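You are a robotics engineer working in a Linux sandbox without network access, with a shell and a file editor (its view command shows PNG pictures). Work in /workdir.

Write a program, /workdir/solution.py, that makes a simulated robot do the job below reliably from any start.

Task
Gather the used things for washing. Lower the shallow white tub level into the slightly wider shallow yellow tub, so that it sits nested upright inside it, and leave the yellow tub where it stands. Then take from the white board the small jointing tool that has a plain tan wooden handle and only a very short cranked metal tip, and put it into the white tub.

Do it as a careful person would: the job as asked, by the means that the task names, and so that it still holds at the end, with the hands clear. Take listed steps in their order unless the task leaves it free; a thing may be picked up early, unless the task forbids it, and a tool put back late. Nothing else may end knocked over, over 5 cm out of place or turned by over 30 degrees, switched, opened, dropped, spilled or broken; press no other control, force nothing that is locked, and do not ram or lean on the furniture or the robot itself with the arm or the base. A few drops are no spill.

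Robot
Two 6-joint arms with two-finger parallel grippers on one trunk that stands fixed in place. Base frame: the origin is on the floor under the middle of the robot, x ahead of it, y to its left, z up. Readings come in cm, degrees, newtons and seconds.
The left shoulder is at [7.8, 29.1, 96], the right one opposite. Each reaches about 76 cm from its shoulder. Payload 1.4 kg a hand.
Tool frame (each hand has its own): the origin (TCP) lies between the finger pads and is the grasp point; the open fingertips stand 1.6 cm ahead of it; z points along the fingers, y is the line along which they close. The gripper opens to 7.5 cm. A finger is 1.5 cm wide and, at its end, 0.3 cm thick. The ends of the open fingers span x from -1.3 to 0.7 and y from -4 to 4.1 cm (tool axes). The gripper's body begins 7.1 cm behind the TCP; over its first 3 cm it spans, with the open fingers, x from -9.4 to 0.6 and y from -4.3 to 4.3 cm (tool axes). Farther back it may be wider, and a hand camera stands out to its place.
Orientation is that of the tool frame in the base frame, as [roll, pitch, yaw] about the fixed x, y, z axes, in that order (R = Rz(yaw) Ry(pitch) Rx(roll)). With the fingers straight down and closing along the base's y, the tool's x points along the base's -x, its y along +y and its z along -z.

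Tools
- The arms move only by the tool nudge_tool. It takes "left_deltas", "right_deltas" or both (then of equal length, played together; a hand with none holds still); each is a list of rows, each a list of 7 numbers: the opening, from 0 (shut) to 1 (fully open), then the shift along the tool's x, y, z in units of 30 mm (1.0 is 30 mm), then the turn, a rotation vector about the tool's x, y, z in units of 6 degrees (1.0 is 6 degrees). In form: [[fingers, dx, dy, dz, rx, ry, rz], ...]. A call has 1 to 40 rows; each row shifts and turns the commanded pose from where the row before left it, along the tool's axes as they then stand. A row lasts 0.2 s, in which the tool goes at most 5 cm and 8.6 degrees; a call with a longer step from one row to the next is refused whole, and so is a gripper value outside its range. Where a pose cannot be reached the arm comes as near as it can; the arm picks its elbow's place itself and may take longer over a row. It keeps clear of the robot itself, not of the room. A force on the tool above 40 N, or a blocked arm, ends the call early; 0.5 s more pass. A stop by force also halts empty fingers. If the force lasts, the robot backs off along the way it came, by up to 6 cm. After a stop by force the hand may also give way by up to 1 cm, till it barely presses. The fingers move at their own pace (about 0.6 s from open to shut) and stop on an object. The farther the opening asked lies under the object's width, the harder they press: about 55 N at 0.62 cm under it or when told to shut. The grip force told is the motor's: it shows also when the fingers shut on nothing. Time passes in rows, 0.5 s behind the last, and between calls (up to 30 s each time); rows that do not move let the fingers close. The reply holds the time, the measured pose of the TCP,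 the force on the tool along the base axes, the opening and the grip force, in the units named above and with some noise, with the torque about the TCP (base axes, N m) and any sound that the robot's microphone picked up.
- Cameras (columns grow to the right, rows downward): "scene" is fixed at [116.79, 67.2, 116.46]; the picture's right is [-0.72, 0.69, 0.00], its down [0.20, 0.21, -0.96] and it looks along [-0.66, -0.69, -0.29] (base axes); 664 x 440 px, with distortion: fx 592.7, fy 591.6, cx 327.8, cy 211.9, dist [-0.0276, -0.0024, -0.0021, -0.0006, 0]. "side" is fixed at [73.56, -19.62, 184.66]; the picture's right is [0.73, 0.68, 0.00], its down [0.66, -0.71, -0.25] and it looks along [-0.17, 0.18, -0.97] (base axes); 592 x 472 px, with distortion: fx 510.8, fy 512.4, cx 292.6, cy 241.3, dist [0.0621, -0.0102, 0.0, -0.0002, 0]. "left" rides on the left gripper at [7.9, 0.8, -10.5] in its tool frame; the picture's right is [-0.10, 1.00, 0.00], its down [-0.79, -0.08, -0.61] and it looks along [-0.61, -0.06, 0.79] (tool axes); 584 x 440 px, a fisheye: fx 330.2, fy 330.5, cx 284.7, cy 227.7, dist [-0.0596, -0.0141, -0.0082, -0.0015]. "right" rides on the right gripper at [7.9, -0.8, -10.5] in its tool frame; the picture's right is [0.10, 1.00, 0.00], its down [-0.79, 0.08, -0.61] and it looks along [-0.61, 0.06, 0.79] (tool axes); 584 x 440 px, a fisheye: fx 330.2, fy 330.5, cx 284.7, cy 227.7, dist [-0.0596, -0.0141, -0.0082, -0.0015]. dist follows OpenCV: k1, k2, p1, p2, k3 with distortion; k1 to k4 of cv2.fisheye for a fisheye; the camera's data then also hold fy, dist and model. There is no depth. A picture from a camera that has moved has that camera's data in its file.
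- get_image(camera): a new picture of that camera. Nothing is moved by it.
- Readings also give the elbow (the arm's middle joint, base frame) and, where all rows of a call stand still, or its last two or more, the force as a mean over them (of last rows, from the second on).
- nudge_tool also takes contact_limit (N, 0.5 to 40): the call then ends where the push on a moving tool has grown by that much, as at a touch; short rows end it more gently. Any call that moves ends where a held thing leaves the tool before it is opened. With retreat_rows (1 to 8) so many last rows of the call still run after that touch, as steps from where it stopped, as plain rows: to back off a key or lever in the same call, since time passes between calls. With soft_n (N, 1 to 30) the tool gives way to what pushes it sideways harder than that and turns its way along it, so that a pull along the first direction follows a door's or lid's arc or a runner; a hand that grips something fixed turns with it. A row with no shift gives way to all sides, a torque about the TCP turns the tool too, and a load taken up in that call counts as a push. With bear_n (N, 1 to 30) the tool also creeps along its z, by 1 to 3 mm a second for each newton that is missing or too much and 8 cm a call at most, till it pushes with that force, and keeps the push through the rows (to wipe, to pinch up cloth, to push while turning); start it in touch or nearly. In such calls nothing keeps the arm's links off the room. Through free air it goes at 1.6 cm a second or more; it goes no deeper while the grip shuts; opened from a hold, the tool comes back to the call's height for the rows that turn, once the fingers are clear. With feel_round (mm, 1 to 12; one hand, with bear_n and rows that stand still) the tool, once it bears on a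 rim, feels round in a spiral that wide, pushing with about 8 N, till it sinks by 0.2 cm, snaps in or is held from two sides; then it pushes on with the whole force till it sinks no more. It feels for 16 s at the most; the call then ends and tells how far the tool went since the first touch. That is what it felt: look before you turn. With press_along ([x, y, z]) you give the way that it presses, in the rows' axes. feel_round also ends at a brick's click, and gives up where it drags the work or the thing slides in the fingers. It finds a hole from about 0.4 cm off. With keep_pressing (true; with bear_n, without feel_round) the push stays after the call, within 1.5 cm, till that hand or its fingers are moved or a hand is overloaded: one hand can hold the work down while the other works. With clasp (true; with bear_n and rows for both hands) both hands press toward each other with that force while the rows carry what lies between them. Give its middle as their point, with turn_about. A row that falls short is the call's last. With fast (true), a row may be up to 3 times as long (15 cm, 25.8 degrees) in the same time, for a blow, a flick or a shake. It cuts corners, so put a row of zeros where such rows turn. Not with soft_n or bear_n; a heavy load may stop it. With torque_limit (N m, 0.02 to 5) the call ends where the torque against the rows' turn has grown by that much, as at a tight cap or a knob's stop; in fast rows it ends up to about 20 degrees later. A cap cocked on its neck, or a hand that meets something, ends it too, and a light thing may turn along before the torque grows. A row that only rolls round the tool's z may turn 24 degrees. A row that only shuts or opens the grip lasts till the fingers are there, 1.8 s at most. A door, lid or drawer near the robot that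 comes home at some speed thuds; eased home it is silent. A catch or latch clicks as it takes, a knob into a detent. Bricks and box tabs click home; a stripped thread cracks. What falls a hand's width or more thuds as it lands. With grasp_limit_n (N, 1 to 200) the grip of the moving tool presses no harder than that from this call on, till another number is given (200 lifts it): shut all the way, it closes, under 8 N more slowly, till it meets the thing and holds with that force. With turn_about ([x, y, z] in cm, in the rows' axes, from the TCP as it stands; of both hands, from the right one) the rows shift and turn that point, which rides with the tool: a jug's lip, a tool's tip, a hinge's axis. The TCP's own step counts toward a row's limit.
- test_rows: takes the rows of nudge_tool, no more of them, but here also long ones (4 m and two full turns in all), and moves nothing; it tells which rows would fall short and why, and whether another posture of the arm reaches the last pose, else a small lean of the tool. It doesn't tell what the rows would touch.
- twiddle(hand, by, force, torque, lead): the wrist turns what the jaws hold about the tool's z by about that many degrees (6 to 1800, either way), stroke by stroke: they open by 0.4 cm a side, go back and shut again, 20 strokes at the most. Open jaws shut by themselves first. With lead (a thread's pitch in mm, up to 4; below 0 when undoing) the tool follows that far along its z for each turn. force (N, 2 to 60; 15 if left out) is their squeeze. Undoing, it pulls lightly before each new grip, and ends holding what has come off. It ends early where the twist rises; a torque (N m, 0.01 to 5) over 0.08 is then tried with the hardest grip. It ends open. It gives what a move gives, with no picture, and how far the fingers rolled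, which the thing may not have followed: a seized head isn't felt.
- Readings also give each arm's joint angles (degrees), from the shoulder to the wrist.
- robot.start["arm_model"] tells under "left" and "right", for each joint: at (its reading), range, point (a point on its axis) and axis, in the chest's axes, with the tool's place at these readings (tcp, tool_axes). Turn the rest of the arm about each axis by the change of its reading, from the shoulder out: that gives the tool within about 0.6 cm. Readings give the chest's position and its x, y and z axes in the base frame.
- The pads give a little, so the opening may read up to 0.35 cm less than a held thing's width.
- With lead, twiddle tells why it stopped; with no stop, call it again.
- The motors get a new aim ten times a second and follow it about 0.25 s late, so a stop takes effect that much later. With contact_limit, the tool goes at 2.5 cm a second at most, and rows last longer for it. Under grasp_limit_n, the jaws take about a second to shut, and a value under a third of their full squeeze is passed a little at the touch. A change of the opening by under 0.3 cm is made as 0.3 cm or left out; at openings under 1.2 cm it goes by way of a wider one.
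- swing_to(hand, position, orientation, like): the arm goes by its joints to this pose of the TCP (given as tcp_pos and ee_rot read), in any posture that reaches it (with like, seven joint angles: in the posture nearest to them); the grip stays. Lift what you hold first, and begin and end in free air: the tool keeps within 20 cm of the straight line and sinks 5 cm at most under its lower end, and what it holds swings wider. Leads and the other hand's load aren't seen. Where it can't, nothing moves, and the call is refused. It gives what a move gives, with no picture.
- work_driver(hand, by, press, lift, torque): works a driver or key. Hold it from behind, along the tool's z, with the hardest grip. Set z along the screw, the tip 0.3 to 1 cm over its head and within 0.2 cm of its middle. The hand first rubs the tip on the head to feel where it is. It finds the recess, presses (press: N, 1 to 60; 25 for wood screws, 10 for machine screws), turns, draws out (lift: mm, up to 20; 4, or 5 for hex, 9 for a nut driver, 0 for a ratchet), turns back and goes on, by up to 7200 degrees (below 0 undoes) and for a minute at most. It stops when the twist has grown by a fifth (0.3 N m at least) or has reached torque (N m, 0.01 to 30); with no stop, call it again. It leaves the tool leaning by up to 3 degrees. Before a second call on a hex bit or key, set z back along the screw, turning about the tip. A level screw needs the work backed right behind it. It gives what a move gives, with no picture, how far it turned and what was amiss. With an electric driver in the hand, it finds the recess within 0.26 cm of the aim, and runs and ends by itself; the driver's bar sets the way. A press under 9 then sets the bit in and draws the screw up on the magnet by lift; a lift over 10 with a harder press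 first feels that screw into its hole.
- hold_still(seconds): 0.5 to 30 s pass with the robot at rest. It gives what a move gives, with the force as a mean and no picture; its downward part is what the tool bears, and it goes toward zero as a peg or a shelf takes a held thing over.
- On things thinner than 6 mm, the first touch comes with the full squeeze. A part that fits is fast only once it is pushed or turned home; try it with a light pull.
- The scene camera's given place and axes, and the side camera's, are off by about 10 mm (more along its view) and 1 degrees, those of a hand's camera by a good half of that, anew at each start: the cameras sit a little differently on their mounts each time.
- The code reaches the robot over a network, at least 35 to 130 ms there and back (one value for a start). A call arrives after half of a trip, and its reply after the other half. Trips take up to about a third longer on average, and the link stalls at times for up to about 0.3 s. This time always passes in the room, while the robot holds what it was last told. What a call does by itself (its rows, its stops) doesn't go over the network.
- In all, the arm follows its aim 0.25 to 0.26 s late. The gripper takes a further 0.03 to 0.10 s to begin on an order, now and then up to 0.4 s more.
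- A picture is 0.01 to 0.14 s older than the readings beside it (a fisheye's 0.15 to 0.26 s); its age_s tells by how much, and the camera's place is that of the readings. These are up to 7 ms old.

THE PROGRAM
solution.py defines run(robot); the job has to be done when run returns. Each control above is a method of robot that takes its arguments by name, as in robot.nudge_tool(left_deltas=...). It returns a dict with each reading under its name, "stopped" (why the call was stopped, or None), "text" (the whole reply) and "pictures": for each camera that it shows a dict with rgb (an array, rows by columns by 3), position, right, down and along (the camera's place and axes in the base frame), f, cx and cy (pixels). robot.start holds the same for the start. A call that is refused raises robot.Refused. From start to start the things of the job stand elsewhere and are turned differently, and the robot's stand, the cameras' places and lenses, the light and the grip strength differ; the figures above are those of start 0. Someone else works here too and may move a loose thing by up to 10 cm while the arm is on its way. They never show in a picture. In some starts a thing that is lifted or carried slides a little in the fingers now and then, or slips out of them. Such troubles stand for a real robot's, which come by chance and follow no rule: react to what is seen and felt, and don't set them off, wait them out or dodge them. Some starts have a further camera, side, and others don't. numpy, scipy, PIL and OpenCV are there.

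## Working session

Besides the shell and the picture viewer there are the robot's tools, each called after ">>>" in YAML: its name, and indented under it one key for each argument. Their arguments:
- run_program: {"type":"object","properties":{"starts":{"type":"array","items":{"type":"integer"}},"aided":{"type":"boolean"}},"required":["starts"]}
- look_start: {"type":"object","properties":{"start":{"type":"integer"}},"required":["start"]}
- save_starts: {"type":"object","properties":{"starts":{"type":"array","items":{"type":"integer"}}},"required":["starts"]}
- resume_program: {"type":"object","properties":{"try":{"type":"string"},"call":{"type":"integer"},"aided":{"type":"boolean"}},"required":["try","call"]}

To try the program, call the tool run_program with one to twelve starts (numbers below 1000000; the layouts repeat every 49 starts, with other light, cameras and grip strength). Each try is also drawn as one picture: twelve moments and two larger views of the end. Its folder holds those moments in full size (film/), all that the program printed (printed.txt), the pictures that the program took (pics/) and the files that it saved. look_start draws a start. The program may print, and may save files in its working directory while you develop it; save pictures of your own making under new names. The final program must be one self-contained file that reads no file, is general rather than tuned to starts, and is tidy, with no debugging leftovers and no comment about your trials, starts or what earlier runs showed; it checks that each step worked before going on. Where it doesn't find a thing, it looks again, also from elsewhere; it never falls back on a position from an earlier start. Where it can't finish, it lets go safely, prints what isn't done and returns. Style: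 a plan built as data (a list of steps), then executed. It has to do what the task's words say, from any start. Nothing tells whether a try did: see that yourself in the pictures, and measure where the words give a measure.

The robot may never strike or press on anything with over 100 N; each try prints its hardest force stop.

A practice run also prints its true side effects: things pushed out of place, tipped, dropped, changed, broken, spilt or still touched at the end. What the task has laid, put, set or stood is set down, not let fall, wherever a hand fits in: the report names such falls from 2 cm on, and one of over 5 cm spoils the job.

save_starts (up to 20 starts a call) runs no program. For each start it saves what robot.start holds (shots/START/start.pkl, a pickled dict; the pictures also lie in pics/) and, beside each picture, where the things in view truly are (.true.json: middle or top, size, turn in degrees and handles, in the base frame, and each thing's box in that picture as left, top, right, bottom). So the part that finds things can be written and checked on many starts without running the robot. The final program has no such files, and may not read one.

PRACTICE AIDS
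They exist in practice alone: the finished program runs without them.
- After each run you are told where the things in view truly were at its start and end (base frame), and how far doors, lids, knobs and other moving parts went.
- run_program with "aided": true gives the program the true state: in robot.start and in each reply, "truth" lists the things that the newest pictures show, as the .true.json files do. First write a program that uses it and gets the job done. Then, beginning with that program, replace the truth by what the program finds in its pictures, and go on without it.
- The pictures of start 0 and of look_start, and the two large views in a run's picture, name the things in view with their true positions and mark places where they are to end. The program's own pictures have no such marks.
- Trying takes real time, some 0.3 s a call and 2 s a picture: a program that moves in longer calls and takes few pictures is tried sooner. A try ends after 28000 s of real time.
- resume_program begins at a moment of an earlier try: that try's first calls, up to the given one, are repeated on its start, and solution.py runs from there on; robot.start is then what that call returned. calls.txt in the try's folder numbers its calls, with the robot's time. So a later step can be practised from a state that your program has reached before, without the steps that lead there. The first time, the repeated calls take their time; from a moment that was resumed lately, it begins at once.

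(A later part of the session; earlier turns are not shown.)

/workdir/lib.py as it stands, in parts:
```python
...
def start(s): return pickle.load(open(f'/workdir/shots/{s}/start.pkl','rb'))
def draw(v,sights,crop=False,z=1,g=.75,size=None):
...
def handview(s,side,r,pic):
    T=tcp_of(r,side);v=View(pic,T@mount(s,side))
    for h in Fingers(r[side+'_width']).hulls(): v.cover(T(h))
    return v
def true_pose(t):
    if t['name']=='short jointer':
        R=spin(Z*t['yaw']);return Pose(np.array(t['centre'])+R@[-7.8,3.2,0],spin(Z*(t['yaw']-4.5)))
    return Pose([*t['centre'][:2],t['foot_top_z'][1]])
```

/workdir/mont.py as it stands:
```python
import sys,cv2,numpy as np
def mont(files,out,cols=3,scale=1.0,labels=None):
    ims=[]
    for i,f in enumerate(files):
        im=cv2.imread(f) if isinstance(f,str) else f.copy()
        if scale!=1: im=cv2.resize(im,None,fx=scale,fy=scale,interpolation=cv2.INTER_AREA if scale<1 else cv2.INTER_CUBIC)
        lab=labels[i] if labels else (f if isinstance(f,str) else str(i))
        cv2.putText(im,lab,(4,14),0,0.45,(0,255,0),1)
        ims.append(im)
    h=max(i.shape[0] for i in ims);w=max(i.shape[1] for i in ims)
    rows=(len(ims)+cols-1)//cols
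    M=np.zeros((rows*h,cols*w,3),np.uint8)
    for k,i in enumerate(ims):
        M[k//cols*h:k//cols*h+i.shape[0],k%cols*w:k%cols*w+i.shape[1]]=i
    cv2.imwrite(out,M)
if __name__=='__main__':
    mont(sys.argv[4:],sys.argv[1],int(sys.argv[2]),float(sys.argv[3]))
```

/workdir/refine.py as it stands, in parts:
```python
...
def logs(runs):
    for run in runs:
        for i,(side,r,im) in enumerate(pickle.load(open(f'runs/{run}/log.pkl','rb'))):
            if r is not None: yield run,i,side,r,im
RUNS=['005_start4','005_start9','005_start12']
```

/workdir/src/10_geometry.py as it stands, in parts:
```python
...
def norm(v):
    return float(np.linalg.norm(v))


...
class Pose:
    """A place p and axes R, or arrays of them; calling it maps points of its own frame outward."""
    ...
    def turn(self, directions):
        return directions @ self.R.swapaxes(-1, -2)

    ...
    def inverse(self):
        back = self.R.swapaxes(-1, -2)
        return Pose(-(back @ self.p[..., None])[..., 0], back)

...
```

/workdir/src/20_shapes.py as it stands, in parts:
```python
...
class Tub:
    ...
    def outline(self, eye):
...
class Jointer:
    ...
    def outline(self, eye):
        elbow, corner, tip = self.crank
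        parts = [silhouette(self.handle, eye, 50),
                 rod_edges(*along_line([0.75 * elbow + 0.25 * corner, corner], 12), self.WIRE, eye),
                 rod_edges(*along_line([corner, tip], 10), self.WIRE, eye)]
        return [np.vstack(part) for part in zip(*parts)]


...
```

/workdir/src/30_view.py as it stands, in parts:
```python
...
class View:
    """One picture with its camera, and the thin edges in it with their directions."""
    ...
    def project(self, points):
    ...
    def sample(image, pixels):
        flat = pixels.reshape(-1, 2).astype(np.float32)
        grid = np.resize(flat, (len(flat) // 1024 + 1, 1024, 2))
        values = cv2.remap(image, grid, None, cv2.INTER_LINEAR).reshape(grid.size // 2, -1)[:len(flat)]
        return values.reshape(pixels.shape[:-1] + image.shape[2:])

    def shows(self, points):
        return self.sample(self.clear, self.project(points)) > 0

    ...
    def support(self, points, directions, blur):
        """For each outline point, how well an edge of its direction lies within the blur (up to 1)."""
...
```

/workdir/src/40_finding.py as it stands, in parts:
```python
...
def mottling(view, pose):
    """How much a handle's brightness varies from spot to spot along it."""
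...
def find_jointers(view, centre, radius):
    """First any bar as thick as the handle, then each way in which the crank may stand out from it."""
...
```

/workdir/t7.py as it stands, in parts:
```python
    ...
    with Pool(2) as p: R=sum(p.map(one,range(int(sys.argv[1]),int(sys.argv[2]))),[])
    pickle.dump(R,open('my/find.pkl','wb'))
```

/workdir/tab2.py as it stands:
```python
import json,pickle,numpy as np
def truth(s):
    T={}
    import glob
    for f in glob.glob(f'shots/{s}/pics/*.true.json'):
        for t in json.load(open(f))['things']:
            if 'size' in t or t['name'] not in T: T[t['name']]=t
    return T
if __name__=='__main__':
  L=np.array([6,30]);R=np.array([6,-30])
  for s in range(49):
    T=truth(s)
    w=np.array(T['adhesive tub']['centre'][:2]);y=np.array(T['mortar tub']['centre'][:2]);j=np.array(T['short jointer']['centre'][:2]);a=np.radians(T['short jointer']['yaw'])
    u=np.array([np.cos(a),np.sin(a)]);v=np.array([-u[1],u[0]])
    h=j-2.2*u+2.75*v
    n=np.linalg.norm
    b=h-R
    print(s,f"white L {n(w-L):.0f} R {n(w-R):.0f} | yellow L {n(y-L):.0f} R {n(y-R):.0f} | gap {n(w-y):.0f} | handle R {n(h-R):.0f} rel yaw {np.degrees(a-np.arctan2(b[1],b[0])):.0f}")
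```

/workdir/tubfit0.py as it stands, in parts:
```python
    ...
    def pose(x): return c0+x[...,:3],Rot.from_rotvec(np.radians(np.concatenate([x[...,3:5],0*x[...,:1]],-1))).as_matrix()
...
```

View /workdir/my/m.png

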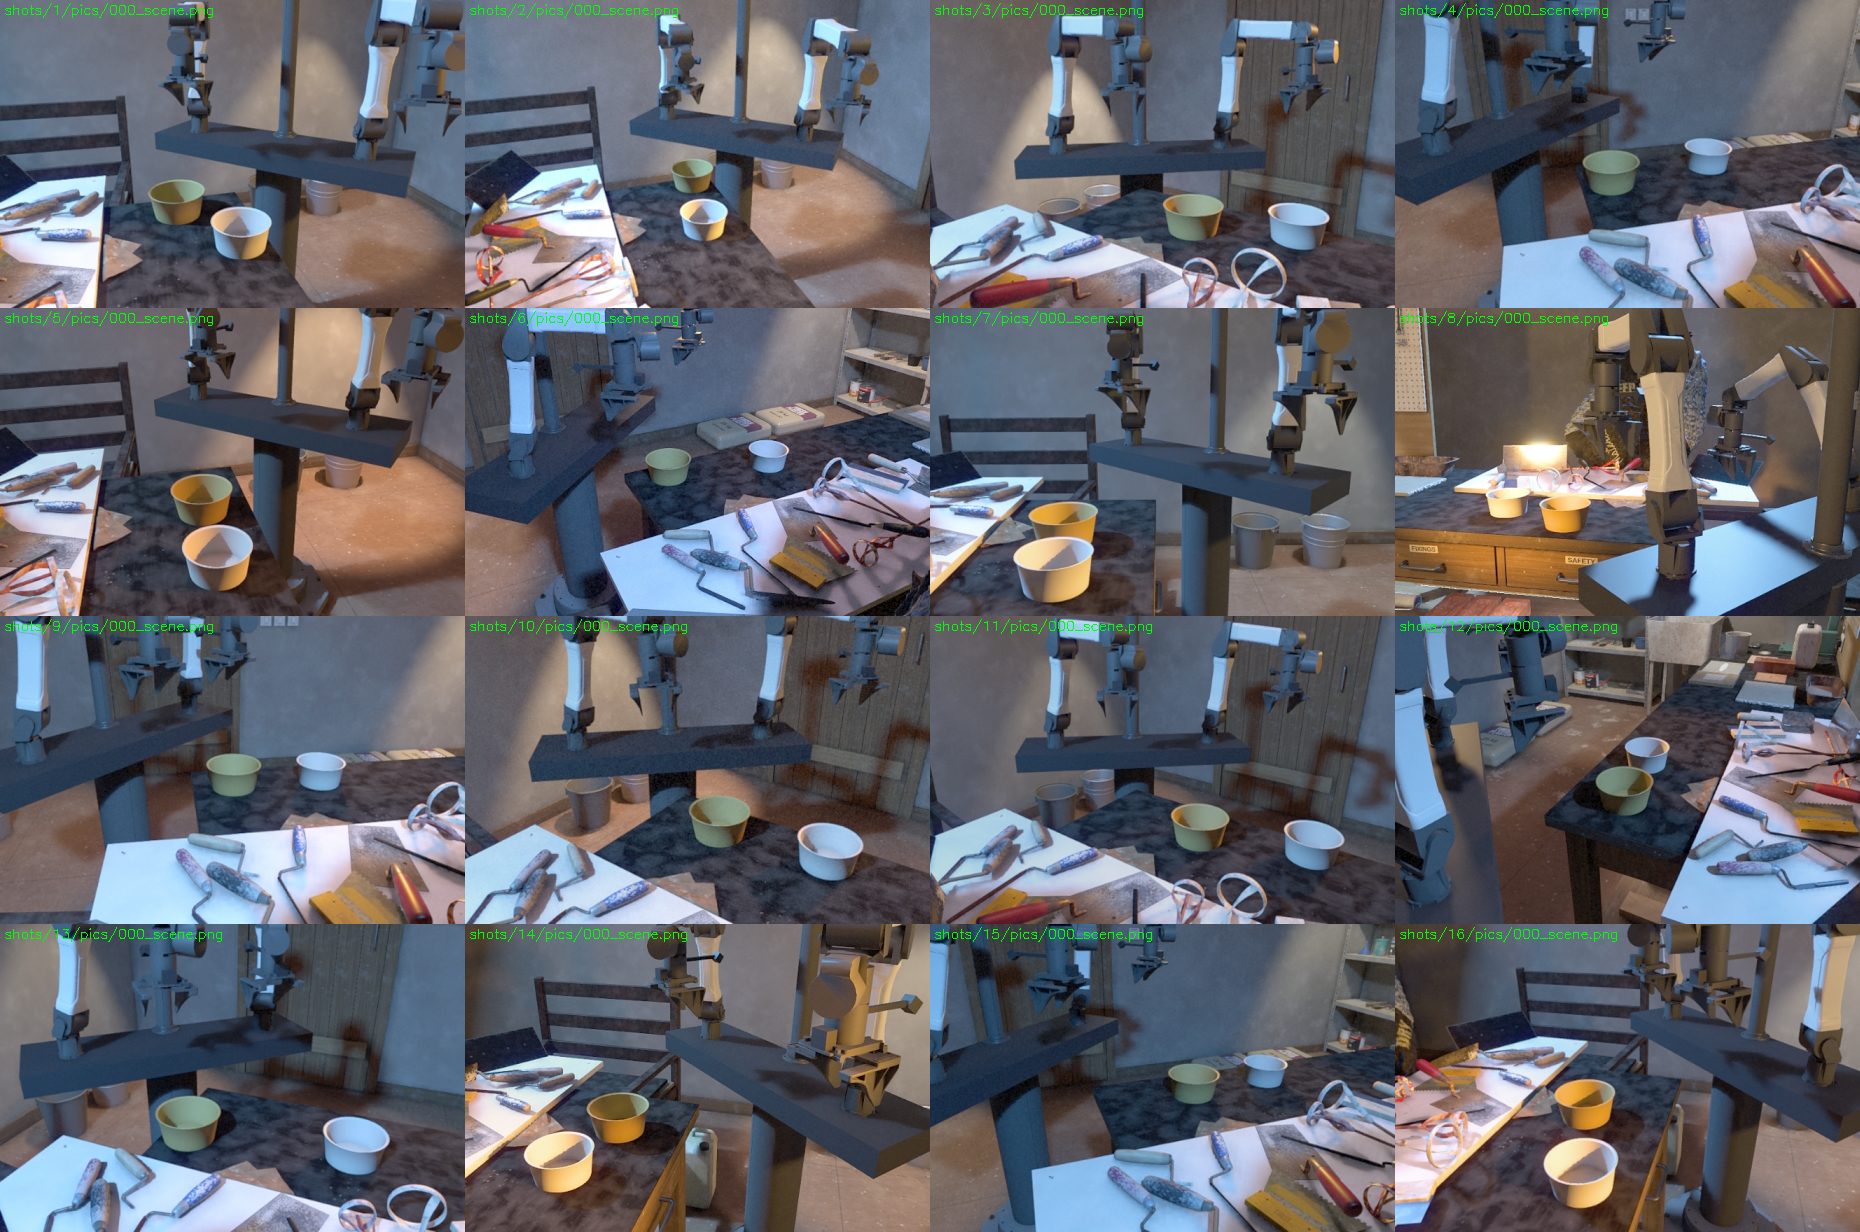

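```bash
cd /workdir; cat > t8.py <<'E'
from lib import *
R=pickle.load(open('my/find.pkl','rb'))
W=np.full((1080,1600,3),255,np.uint8)
for c,cam in enumerate(('side','scene','left','right')):
    for r,n in enumerate(('white','yellow','j')):
        X_=[x for x in R if x[1]==cam and x[2].startswith(n)]
        ok=np.array([norm(x[7])<5 and (n!='j' or x[11]<25 and x[2]=='j-1') for x in X_])
        a=W[r*360:r*360+360,c*400:c*400+400];top=.2 if n=='j' else 2
        for k in range(11): cv2.line(a,(k*39,20),(k*39,340),(200,)*3,1+(k%5==0));cv2.line(a,(0,340-k*32),(390,340-k*32),(200,)*3,1+(k%5==0))
        for x,o in zip(X_,ok):
            if np.isfinite(x[6]): cv2.circle(a,(int(x[4]*390),int(340-min(x[6]/top,1)*320)),1+int(3.9*x[5]**3),(0,150,0) if o else (0,0,255),1)
        cv2.putText(a,'%s %s found %d t %.1f'%(cam,n,len({x[0] for x,o in zip(X_,ok) if o}),np.mean([x[8] for x in X_])),(5,14),0,.5,(0,0,0))
cv2.imwrite('my/m.png',W)
E
python t8.py
```

```text
(no output)
```

View /workdir/my/m.png

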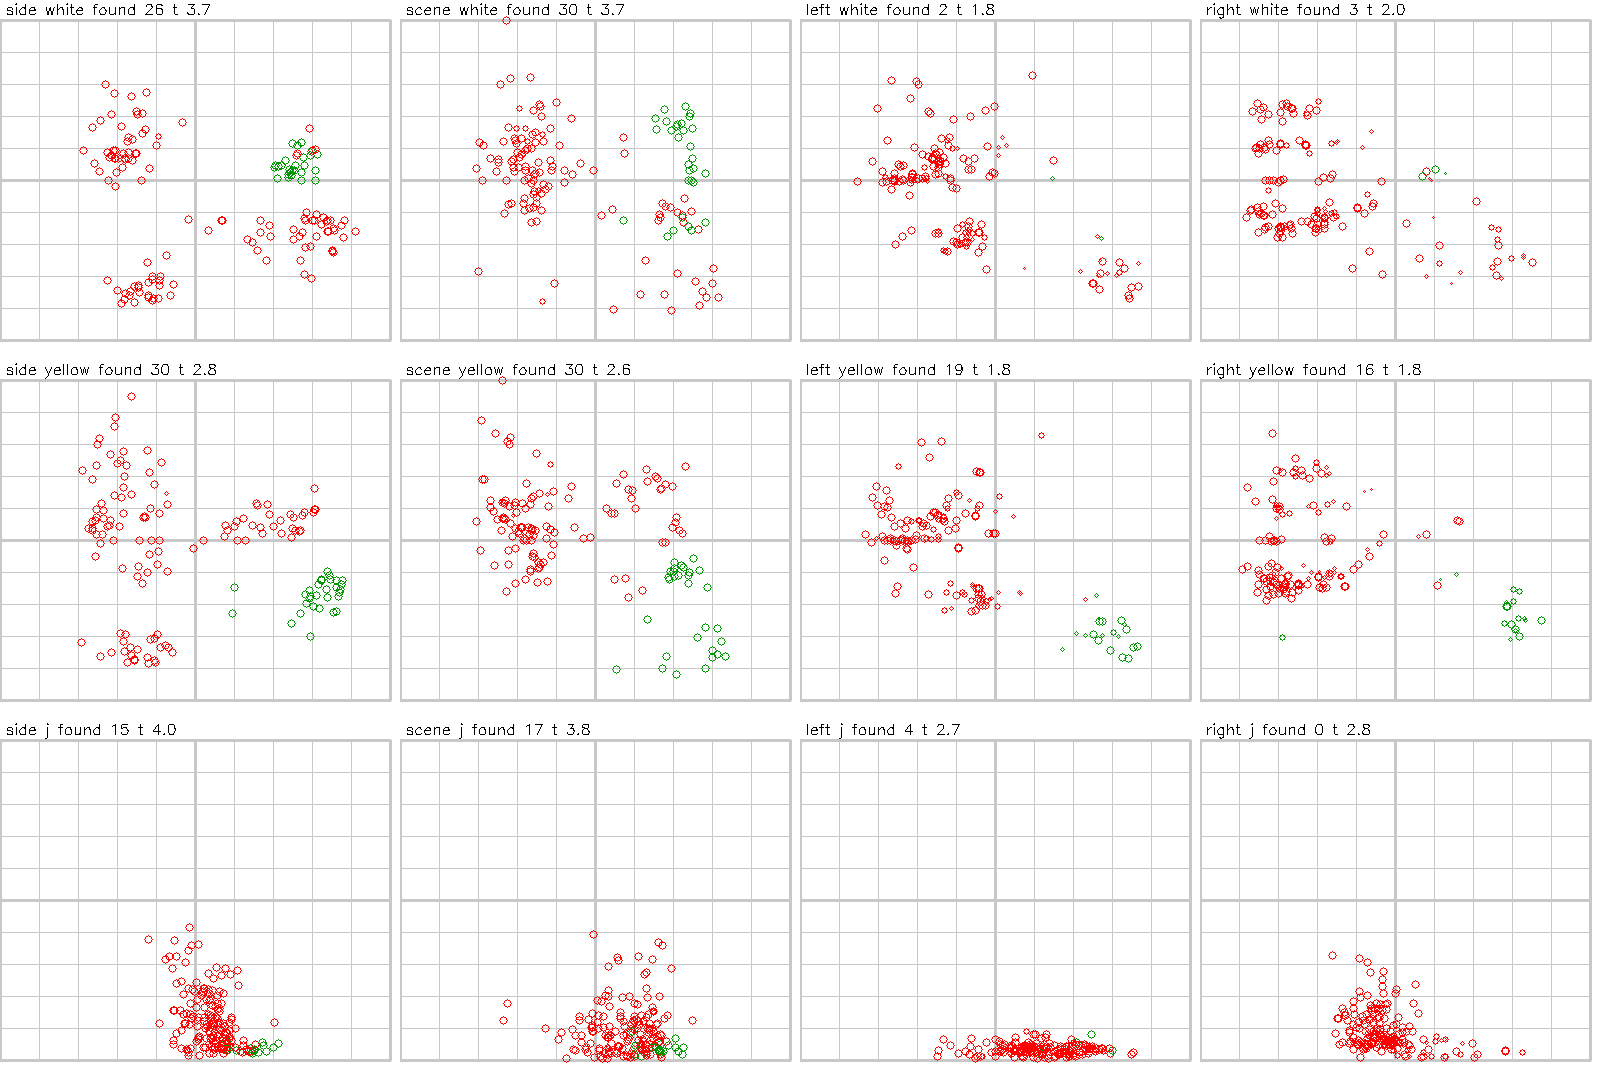

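```bash
cd /workdir; cat > t9.py <<'E'
from lib import *
from refine import logs,RUNS
from multiprocessing import Pool
cv2.setNumThreads(1)
np.set_printoptions(precision=2,suppress=True,linewidth=170)
def parts(v,f):
    eye=f.pose.inverse()(v.camera.p);P,D=f.shape.outline(eye);sup=v.support(f.pose(P),f.pose.turn(D),1.5);sh=v.shows(f.pose(P))
    k=np.where(P[:,0]<.45,0,np.where(P[:,0]>10.85,1,np.where(np.cross(X,eye)@P.T>0,2,3)));k[50:74]=4;k[74:]=5
    return np.array([sup[(k==i)&sh].mean() if ((k==i)&sh).any() else np.nan for i in range(6)])
L=[x for x in logs(RUNS) if x[2]=='right' and x[1] in(0,1,2,6,10,12,13)]
def one(k):
    run,i,side,r,im=L[k];s=int(run.split('start')[1]);T={t['name']:t for t in im['truth']}
    v=handview(s,side,r,im['pictures'][side]);g=true_pose(truth(s)['short jointer'])
    F=find_jointers(v,np.array([*g.p[:2],79.2])+[8,3,0],22);txt='%s %d dist %.0f\n'%(run,i,norm(v.camera.p-g(X*6)))
    F.sort(key=lambda f:-f.score)
    for f in F[:4]:
        ok=norm(f.pose(X*6)-g(X*6))<3 and g.gap(f.pose)[1]<20 and f.shape.side==-1
        txt+='   %s %.2f seen %.2f mot %.3f %s\n'%('OK' if ok else '--',f.score,f.seen,mottling(v,f.pose),parts(v,f))
    return txt,draw(v,F[:4])
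if __name__=='__main__':
    with Pool(2) as p: R=p.map(one,range(len(L)))
    print(''.join(r[0] for r in R))
    I=[r[1] for r in R][:12];cv2.imwrite('my/m.png',np.vstack([np.hstack(I[k:k+3]) for k in(0,3,6,9)]))
E
export OMP_NUM_THREADS=1 OPENBLAS_NUM_THREADS=1; time python t9.py
```

```text
005_start4 0 dist 41
   -- 0.72 seen 0.79 mot 0.027 [0.37 0.05 0.88 0.64 0.79 0.93]
   OK 0.62 seen 1.00 mot 0.005 [0.55 0.63 0.61 0.38 0.93 0.68]
   -- 0.42 seen 1.00 mot 0.015 [0.08 0.32 0.86 0.24 0.61 0.32]
   -- 0.37 seen 1.00 mot 0.024 [-0.11  0.54  0.64  0.6   0.62 -0.08]
005_start4 1 dist 29
   OK 0.64 seen 1.00 mot 0.006 [0.65 0.65 0.64 0.49 0.95 0.58]
   -- 0.45 seen 0.84 mot 0.012 [0.34 0.03 0.54 0.86 0.18 0.78]
   -- 0.43 seen 1.00 mot 0.023 [0.06 0.38 0.59 0.65 0.54 0.31]
   -- 0.40 seen 1.00 mot 0.028 [-0.16  0.43  0.73  0.62  0.67 -0.1 ]
005_start4 2 dist 37
   -- 0.67 seen 0.63 mot 0.008 [0.24  nan 0.84 0.77 0.73 0.97]
   -- 0.64 seen 0.91 mot 0.011 [0.37 1.   0.54 0.6  0.89 0.84]
   -- 0.63 seen 0.91 mot 0.011 [0.22 0.95 0.56 0.63 0.88 0.85]
   -- 0.63 seen 0.91 mot 0.012 [0.33 1.   0.54 0.6  0.87 0.85]
005_start4 6 dist 24
   OK 0.65 seen 1.00 mot 0.006 [0.43 0.52 0.79 0.86 0.86 0.41]
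   -- 0.60 seen 1.00 mot 0.037 [-0.12 -0.    0.85  0.65  0.86  0.78]
   -- 0.52 seen 0.80 mot 0.003 [0.06  nan 0.71 0.51 0.6  0.87]
   -- 0.51 seen 0.76 mot 0.003 [0.02  nan 0.7  0.53 0.63 0.88]
005_start4 10 dist 22
   OK 0.67 seen 0.95 mot 0.010 [0.56 0.27 0.88 0.73 0.89 0.59]
   -- 0.52 seen 0.95 mot 0.050 [0.39 0.1  0.9  0.63 0.53 0.48]
   -- 0.44 seen 0.91 mot 0.018 [0.19 0.21 0.19 0.27 0.78 0.96]
   -- 0.39 seen 1.00 mot 0.001 [0.21 0.18 0.52 0.18 0.6  0.74]
005_start4 12 dist 24
   OK 0.70 seen 1.00 mot 0.009 [0.5  0.85 0.74 0.84 0.77 0.62]
   -- 0.52 seen 0.96 mot 0.015 [-0.    0.34  0.93  0.25  0.54  0.73]
   -- 0.45 seen 0.84 mot 0.000 [0.07 0.49 0.43 0.89 0.31 0.67]
   -- 0.43 seen 1.00 mot 0.001 [-0.03  0.28  0.54  0.78  0.19  0.71]
005_start4 13 dist 25
   OK 0.62 seen 0.76 mot 0.012 [0.47 0.76 0.79 0.75 0.54 0.51]
   -- 0.51 seen 1.00 mot 0.026 [-0.17  0.34  0.82  0.4   0.76  0.57]
   -- 0.36 seen 0.94 mot 0.001 [0.01 0.17 0.88 0.35 0.07 0.74]
   -- 0.36 seen 1.00 mot 0.040 [ 0.22 -0.04  0.28  0.71  0.41  0.49]
005_start9 0 dist 41
   OK 0.73 seen 1.00 mot 0.006 [0.7  0.66 0.65 0.82 0.91 0.73]
   -- 0.39 seen 1.00 mot 0.026 [-0.07  0.39  0.68  0.74  0.57 -0.14]
   -- 0.37 seen 1.00 mot 0.024 [-0.11  0.48  0.73  0.59  0.62 -0.07]
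   -- 0.37 seen 0.78 mot 0.026 [ nan 0.12 0.59 0.85 0.21 0.4 ]
005_start9 1 dist 30
   OK 0.74 seen 1.00 mot 0.007 [0.52 0.73 0.72 0.81 0.93 0.71]
   -- 0.41 seen 1.00 mot 0.035 [0.21 0.47 0.27 0.78 0.49 0.3 ]
   -- 0.36 seen 1.00 mot 0.044 [-0.09  0.36  0.74  0.62  0.57 -0.26]
   -- 0.36 seen 1.00 mot 0.044 [-0.06  0.36  0.73  0.53  0.51 -0.09]
005_start9 2 dist 37
   -- 0.71 seen 0.87 mot 0.010 [ nan 0.4  0.7  0.96 0.79 0.89]
   -- 0.65 seen 1.00 mot 0.009 [ 0.23 -0.11  0.53  0.66  0.91  1.  ]
   -- 0.64 seen 0.86 mot 0.011 [ nan 0.39 0.58 0.87 0.76 0.81]
   -- 0.62 seen 1.00 mot 0.007 [0.13 0.35 0.87 0.98 0.53 0.7 ]
005_start9 6 dist 25
   -- 0.65 seen 0.89 mot 0.048 [  nan -0.04  0.84  0.67  0.85  0.8 ]
   OK 0.65 seen 1.00 mot 0.008 [0.47 0.6  0.7  0.79 0.83 0.53]
   -- 0.53 seen 0.91 mot 0.008 [ nan 0.04 0.44 0.88 0.66 0.65]
   -- 0.46 seen 0.99 mot 0.024 [ 0.25 -0.13  0.54  0.44  0.67  0.58]
005_start9 10 dist 26
   OK 0.67 seen 0.73 mot 0.010 [0.63 0.29 0.93 0.94 0.55 0.54]
   -- 0.66 seen 0.81 mot 0.011 [0.4  0.63 0.76 0.75 0.86 0.33]
   -- 0.55 seen 1.00 mot 0.010 [0.59 0.39 0.75 0.71 0.47 0.73]
   -- 0.46 seen 1.00 mot 0.047 [ 0.3  -0.05  0.84  0.6   0.43  0.5 ]
005_start9 12 dist 42
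   -- 0.67 seen 0.88 mot 0.014 [ 0.36 -0.02  0.63  0.61  0.9   0.9 ]
   OK 0.62 seen 1.00 mot 0.007 [0.54 0.68 0.55 0.79 0.69 0.65]
   -- 0.50 seen 0.87 mot 0.021 [  nan -0.09  0.69  0.68  0.63  0.61]
   -- 0.49 seen 1.00 mot 0.006 [-0.    0.28  0.45  0.87  0.93  0.13]
005_start9 13 dist 37
   -- 0.63 seen 1.00 mot 0.005 [0.08 0.14 0.58 0.93 0.91 0.82]
   -- 0.59 seen 1.00 mot 0.021 [ 0.57 -0.04  0.81  0.72  0.6   0.92]
   -- 0.59 seen 1.00 mot 0.022 [ 0.58 -0.1   0.84  0.72  0.56  0.94]
   -- 0.55 seen 0.97 mot 0.029 [-0.15 -0.06  0.38  0.65  1.    0.84]
005_start12 0 dist 40
   OK 0.62 seen 1.00 mot 0.006 [0.42 0.63 0.69 0.44 0.9  0.65]
   -- 0.42 seen 1.00 mot 0.021 [-0.02  0.49  0.8   0.28  0.65  0.32]
   -- 0.39 seen 1.00 mot 0.039 [-0.13  0.01  0.62  0.81 -0.22  0.8 ]
   -- 0.34 seen 1.00 mot 0.029 [-0.11 -0.01  0.63  0.9   0.31  0.1 ]
005_start12 1 dist 29
   OK 0.70 seen 1.00 mot 0.008 [0.63 0.72 0.77 0.53 0.95 0.67]
   -- 0.49 seen 1.00 mot 0.032 [-0.01  0.42  0.77  0.82  0.86 -0.08]
   -- 0.42 seen 1.00 mot 0.028 [ 0.02  0.37  0.78  0.65  0.68 -0.06]
   -- 0.42 seen 1.00 mot 0.030 [0.02 0.41 0.48 0.63 0.65 0.26]
005_start12 2 dist 37
   -- 0.58 seen 0.85 mot 0.017 [ nan 0.06 0.55 0.44 0.87 0.89]
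   -- 0.57 seen 0.95 mot 0.009 [0.27 0.19 0.6  0.67 0.86 0.77]
   -- 0.53 seen 0.97 mot 0.009 [0.19 0.22 0.58 0.62 0.89 0.68]
   -- 0.52 seen 0.94 mot 0.011 [0.57 0.24 0.57 0.62 0.88 0.56]
005_start12 6 dist 24
   -- 0.63 seen 0.94 mot 0.044 [ nan 0.01 0.83 0.58 0.88 0.78]
   OK 0.54 seen 1.00 mot 0.007 [0.57 0.44 0.6  0.76 0.94 0.1 ]
   -- 0.50 seen 1.00 mot 0.010 [-0.12  0.19  0.41  0.86  0.77  0.7 ]
   -- 0.48 seen 1.00 mot 0.029 [ 0.22 -0.22  0.57  0.49  0.68  0.64]
005_start12 10 dist 22
   OK 0.71 seen 0.90 mot 0.010 [0.65 0.47 0.83 0.76 0.89 0.59]
   -- 0.54 seen 0.97 mot 0.021 [-0.12  0.39  0.3   0.58  0.97  0.78]
   -- 0.54 seen 1.00 mot 0.023 [-0.07  0.3   0.34  0.62  0.97  0.8 ]
   -- 0.52 seen 0.99 mot 0.002 [0.17 0.09 0.92 0.57 0.38 0.88]
005_start12 12 dist 24
   OK 0.72 seen 1.00 mot 0.011 [0.47 0.9  0.78 0.85 0.76 0.67]
   -- 0.42 seen 0.93 mot 0.015 [ nan 0.1  0.23 0.78 0.45 0.64]
   -- 0.42 seen 1.00 mot 0.015 [-0.28  0.15  0.96  0.16  0.51  0.6 ]
   -- 0.41 seen 0.89 mot 0.047 [ nan 0.16 0.18 0.92 0.41 0.47]
005_start12 13 dist 25
   OK 0.71 seen 0.54 mot 0.011 [0.42 0.86 0.84 0.79 0.68 0.29]
   -- 0.51 seen 1.00 mot 0.028 [0.63 0.04 0.71 0.55 0.49 0.6 ]
   -- 0.46 seen 1.00 mot 0.043 [0.18 0.01 0.74 0.04 0.85 0.62]
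   -- 0.45 seen 1.00 mot 0.045 [ 0.28 -0.    0.91  0.19  0.63  0.53]

real	0m33.939s
user	0m53.130s
sys	0m3.522s
```

View /workdir/my/m.png

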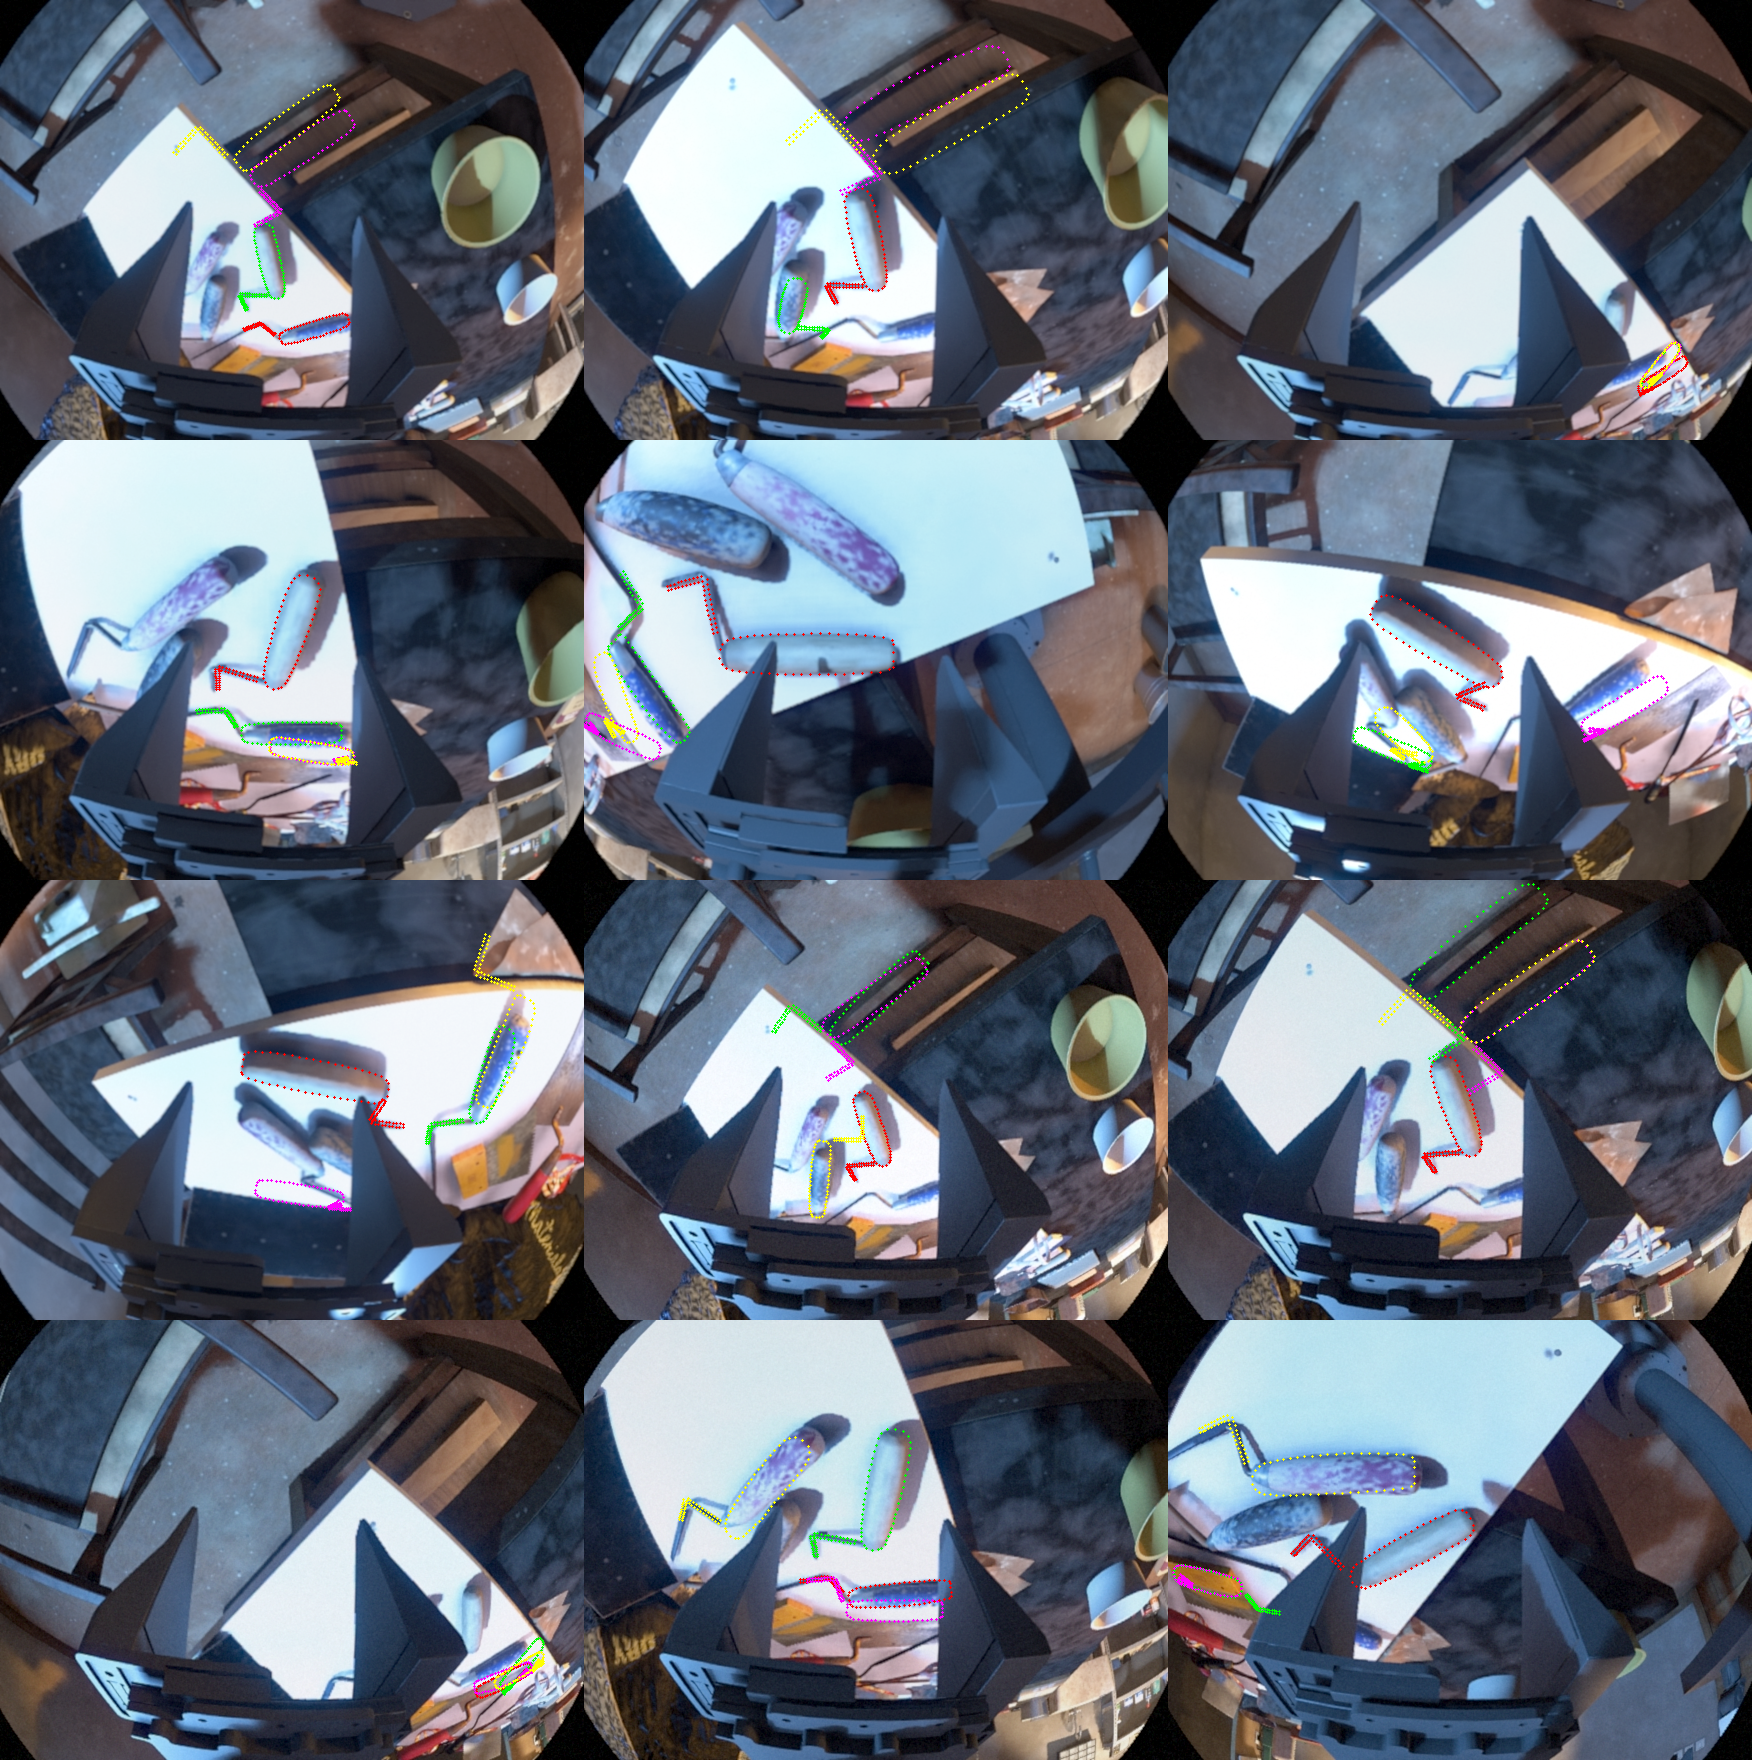

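```bash
cd /workdir; cat > t10.py <<'E'
from lib import *
from refine import logs,RUNS
R=pickle.load(open('my/find.pkl','rb'))
def col(v,pose):
    spots = pose(np.vstack([Tub.RING[::4] * r - Z * 0.7 for r in (1.5, 3.0, 4.5)]))
    c=v.sample(v.rgb, v.project(spots))[v.shows(spots)] + 2.0
    return np.median(c[:,2]*c[:,0]/c[:,1]**2),np.median(c[:,2]/c[:,1]),np.median(c[:,0]/c[:,1]),np.median(c[:,1])
O={}
for x in R:
    if x[2][0] in 'wy' and norm(x[7])<6 and x[4]>.55 and x[5]>.5:
        d=start(x[0]);cam=x[1]
        v=handview(x[0],cam,d,d['pictures'][cam]) if cam in('left','right') else View(d['pictures'][cam])
        O.setdefault((x[2],cam),[]).append(col(v,Pose(x[9],x[10])))
for run,i,side,r,im in logs(RUNS):
    s=int(run.split('start')[1]);T={t['name']:t for t in im['truth']}
    v=handview(s,side,r,im['pictures'][side])
    for tub,name in((WHITE,'adhesive tub'),(YELLOW,'mortar tub')):
        if name in T and 'foot_top_z' in T[name]:
            g=true_pose(T[name])
            if norm(g.p-v.camera.p)>40 or v.shows(g(tub.rods[0])).mean()<.5: continue
            f=fit(v,tub,g,1.,2.5)
            if f.score>.45: O.setdefault((tub.name,'close'),[]).append(col(v,f.pose))
np.set_printoptions(precision=2,suppress=True,linewidth=170)
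for k in sorted(O):
    a=np.array(O[k]);print(k,len(a),'BR/GG',np.percentile(a[:,0],[0,10,50,90,100]),'B/G',np.percentile(a[:,1],[0,50,100]),'G',np.percentile(a[:,3],[0,50,100]))
np.save('my/wy.npy',np.array([[k[0][0]=='w',*c] for k in O for c in O[k]]))
a=np.load('my/wy.npy')
for e in(.6,.8,1,1.2,1.4):
    m=np.log(a[:,2])+e*np.log(a[:,3]);print(e,np.exp(np.sort(m[a[:,0]==1])[:3]),np.exp(np.sort(m[a[:,0]==0])[-3:]))
E
python t10.py
```

```text
('white tub', 'close') 17 BR/GG [0.76 0.86 1.14 1.24 1.33] B/G [0.72 0.88 1.15] G [ 72. 136. 255.]
('white tub', 'left') 2 BR/GG [0.81 0.86 1.04 1.21 1.26] B/G [0.63 0.82 1.01] G [101.  133.5 166. ]
('white tub', 'right') 3 BR/GG [0.87 0.88 0.92 1.01 1.04] B/G [1.02 1.04 1.06] G [156.  234.  238.5]
('white tub', 'scene') 30 BR/GG [0.78 0.92 1.   1.21 1.26] B/G [0.65 1.17 1.46] G [ 67. 149. 241.]
('white tub', 'side') 29 BR/GG [1.15 1.19 1.22 1.27 1.31] B/G [1.   1.08 1.23] G [ 70.  93. 159.]
('yellow tub', 'close') 28 BR/GG [0.46 0.48 0.57 0.63 0.64] B/G [0.29 0.47 0.83] G [ 46.   83.  167.5]
('yellow tub', 'left') 21 BR/GG [0.48 0.49 0.6  0.69 0.75] B/G [0.27 0.42 0.66] G [ 46.  63. 142.]
('yellow tub', 'right') 19 BR/GG [0.52 0.55 0.63 0.71 0.72] B/G [0.39 0.52 0.79] G [ 48.  61. 168.]
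('yellow tub', 'scene') 30 BR/GG [0.31 0.37 0.59 0.69 0.72] B/G [0.17 0.72 0.89] G [ 40.  97. 186.]
('yellow tub', 'side') 32 BR/GG [0.56 0.68 0.79 0.9  0.97] B/G [0.42 0.67 0.81] G [ 35.  50. 114.]
0.6 [0.72 0.73 0.75] [0.85 0.86 0.86]
0.8 [0.74 0.77 0.78] [0.91 0.91 0.93]
1 [0.77 0.8  0.8 ] [0.97 0.97 1.01]
1.2 [0.8  0.81 0.81] [1.03 1.03 1.09]
1.4 [0.78 0.78 0.78] [1.1  1.1  1.17]
```

```bash
cd /workdir; python - <<'E'
import numpy as np,cv2
a=np.load('my/wy.npy');W=np.full((600,1200,3),255,np.uint8)
for k in range(0,21):
    cv2.line(W,(k*40,0),(k*40,600),(220,)*3,1+(k%5==0));cv2.line(W,(0,600-k*30),(1200,600-k*30),(220,)*3,1+(k%5==0))
for w,_,b,r,g in a:
    cv2.circle(W,(int(b*400),int(600-r*300)),int(2+g/40),(255,0,0) if w else (0,150,200),1)
    cv2.circle(W,(700+int(_*300),int(600-g*2)),3,(255,0,0) if w else (0,150,200),1)
cv2.imwrite('my/m.png',W)
for k in(0,.1,.2,.3,.4,.5):
  for e in(.5,.7,1):
    m=np.log(a[:,2])+e*np.log(a[:,3])+k*np.log(a[:,4]/100);print(k,e,np.exp(np.sort(m[a[:,0]==1])[:3]).round(2),np.exp(np.sort(m[a[:,0]==0])[-3:]).round(2))
E
```

```text
0 0.5 [0.71 0.72 0.74] [0.83 0.84 0.84]
0 0.7 [0.73 0.75 0.76] [0.88 0.89 0.9 ]
0 1 [0.77 0.8  0.8 ] [0.97 0.97 1.01]
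0.1 0.5 [0.75 0.75 0.78] [0.79 0.79 0.8 ]
0.1 0.7 [0.77 0.79 0.8 ] [0.83 0.83 0.86]
0.1 1 [0.82 0.84 0.85] [0.91 0.91 0.96]
0.2 0.5 [0.79 0.79 0.81] [0.79 0.8  0.84]
0.2 0.7 [0.82 0.83 0.84] [0.79 0.82 0.82]
0.2 1 [0.86 0.88 0.89] [0.85 0.86 0.92]
0.3 0.5 [0.83 0.83 0.84] [0.84 0.84 0.88]
0.3 0.7 [0.86 0.87 0.87] [0.8  0.83 0.87]
0.3 1 [0.91 0.92 0.93] [0.84 0.85 0.88]
0.4 0.5 [0.81 0.88 0.89] [0.88 0.88 0.93]
0.4 0.7 [0.85 0.92 0.92] [0.84 0.87 0.91]
0.4 1 [0.91 0.96 0.96] [0.85 0.89 0.89]
0.5 0.5 [0.8  0.9  0.92] [0.92 0.93 0.98]
0.5 0.7 [0.84 0.94 0.96] [0.88 0.91 0.96]
0.5 1 [0.9  0.99 1.01] [0.89 0.94 0.95]
```

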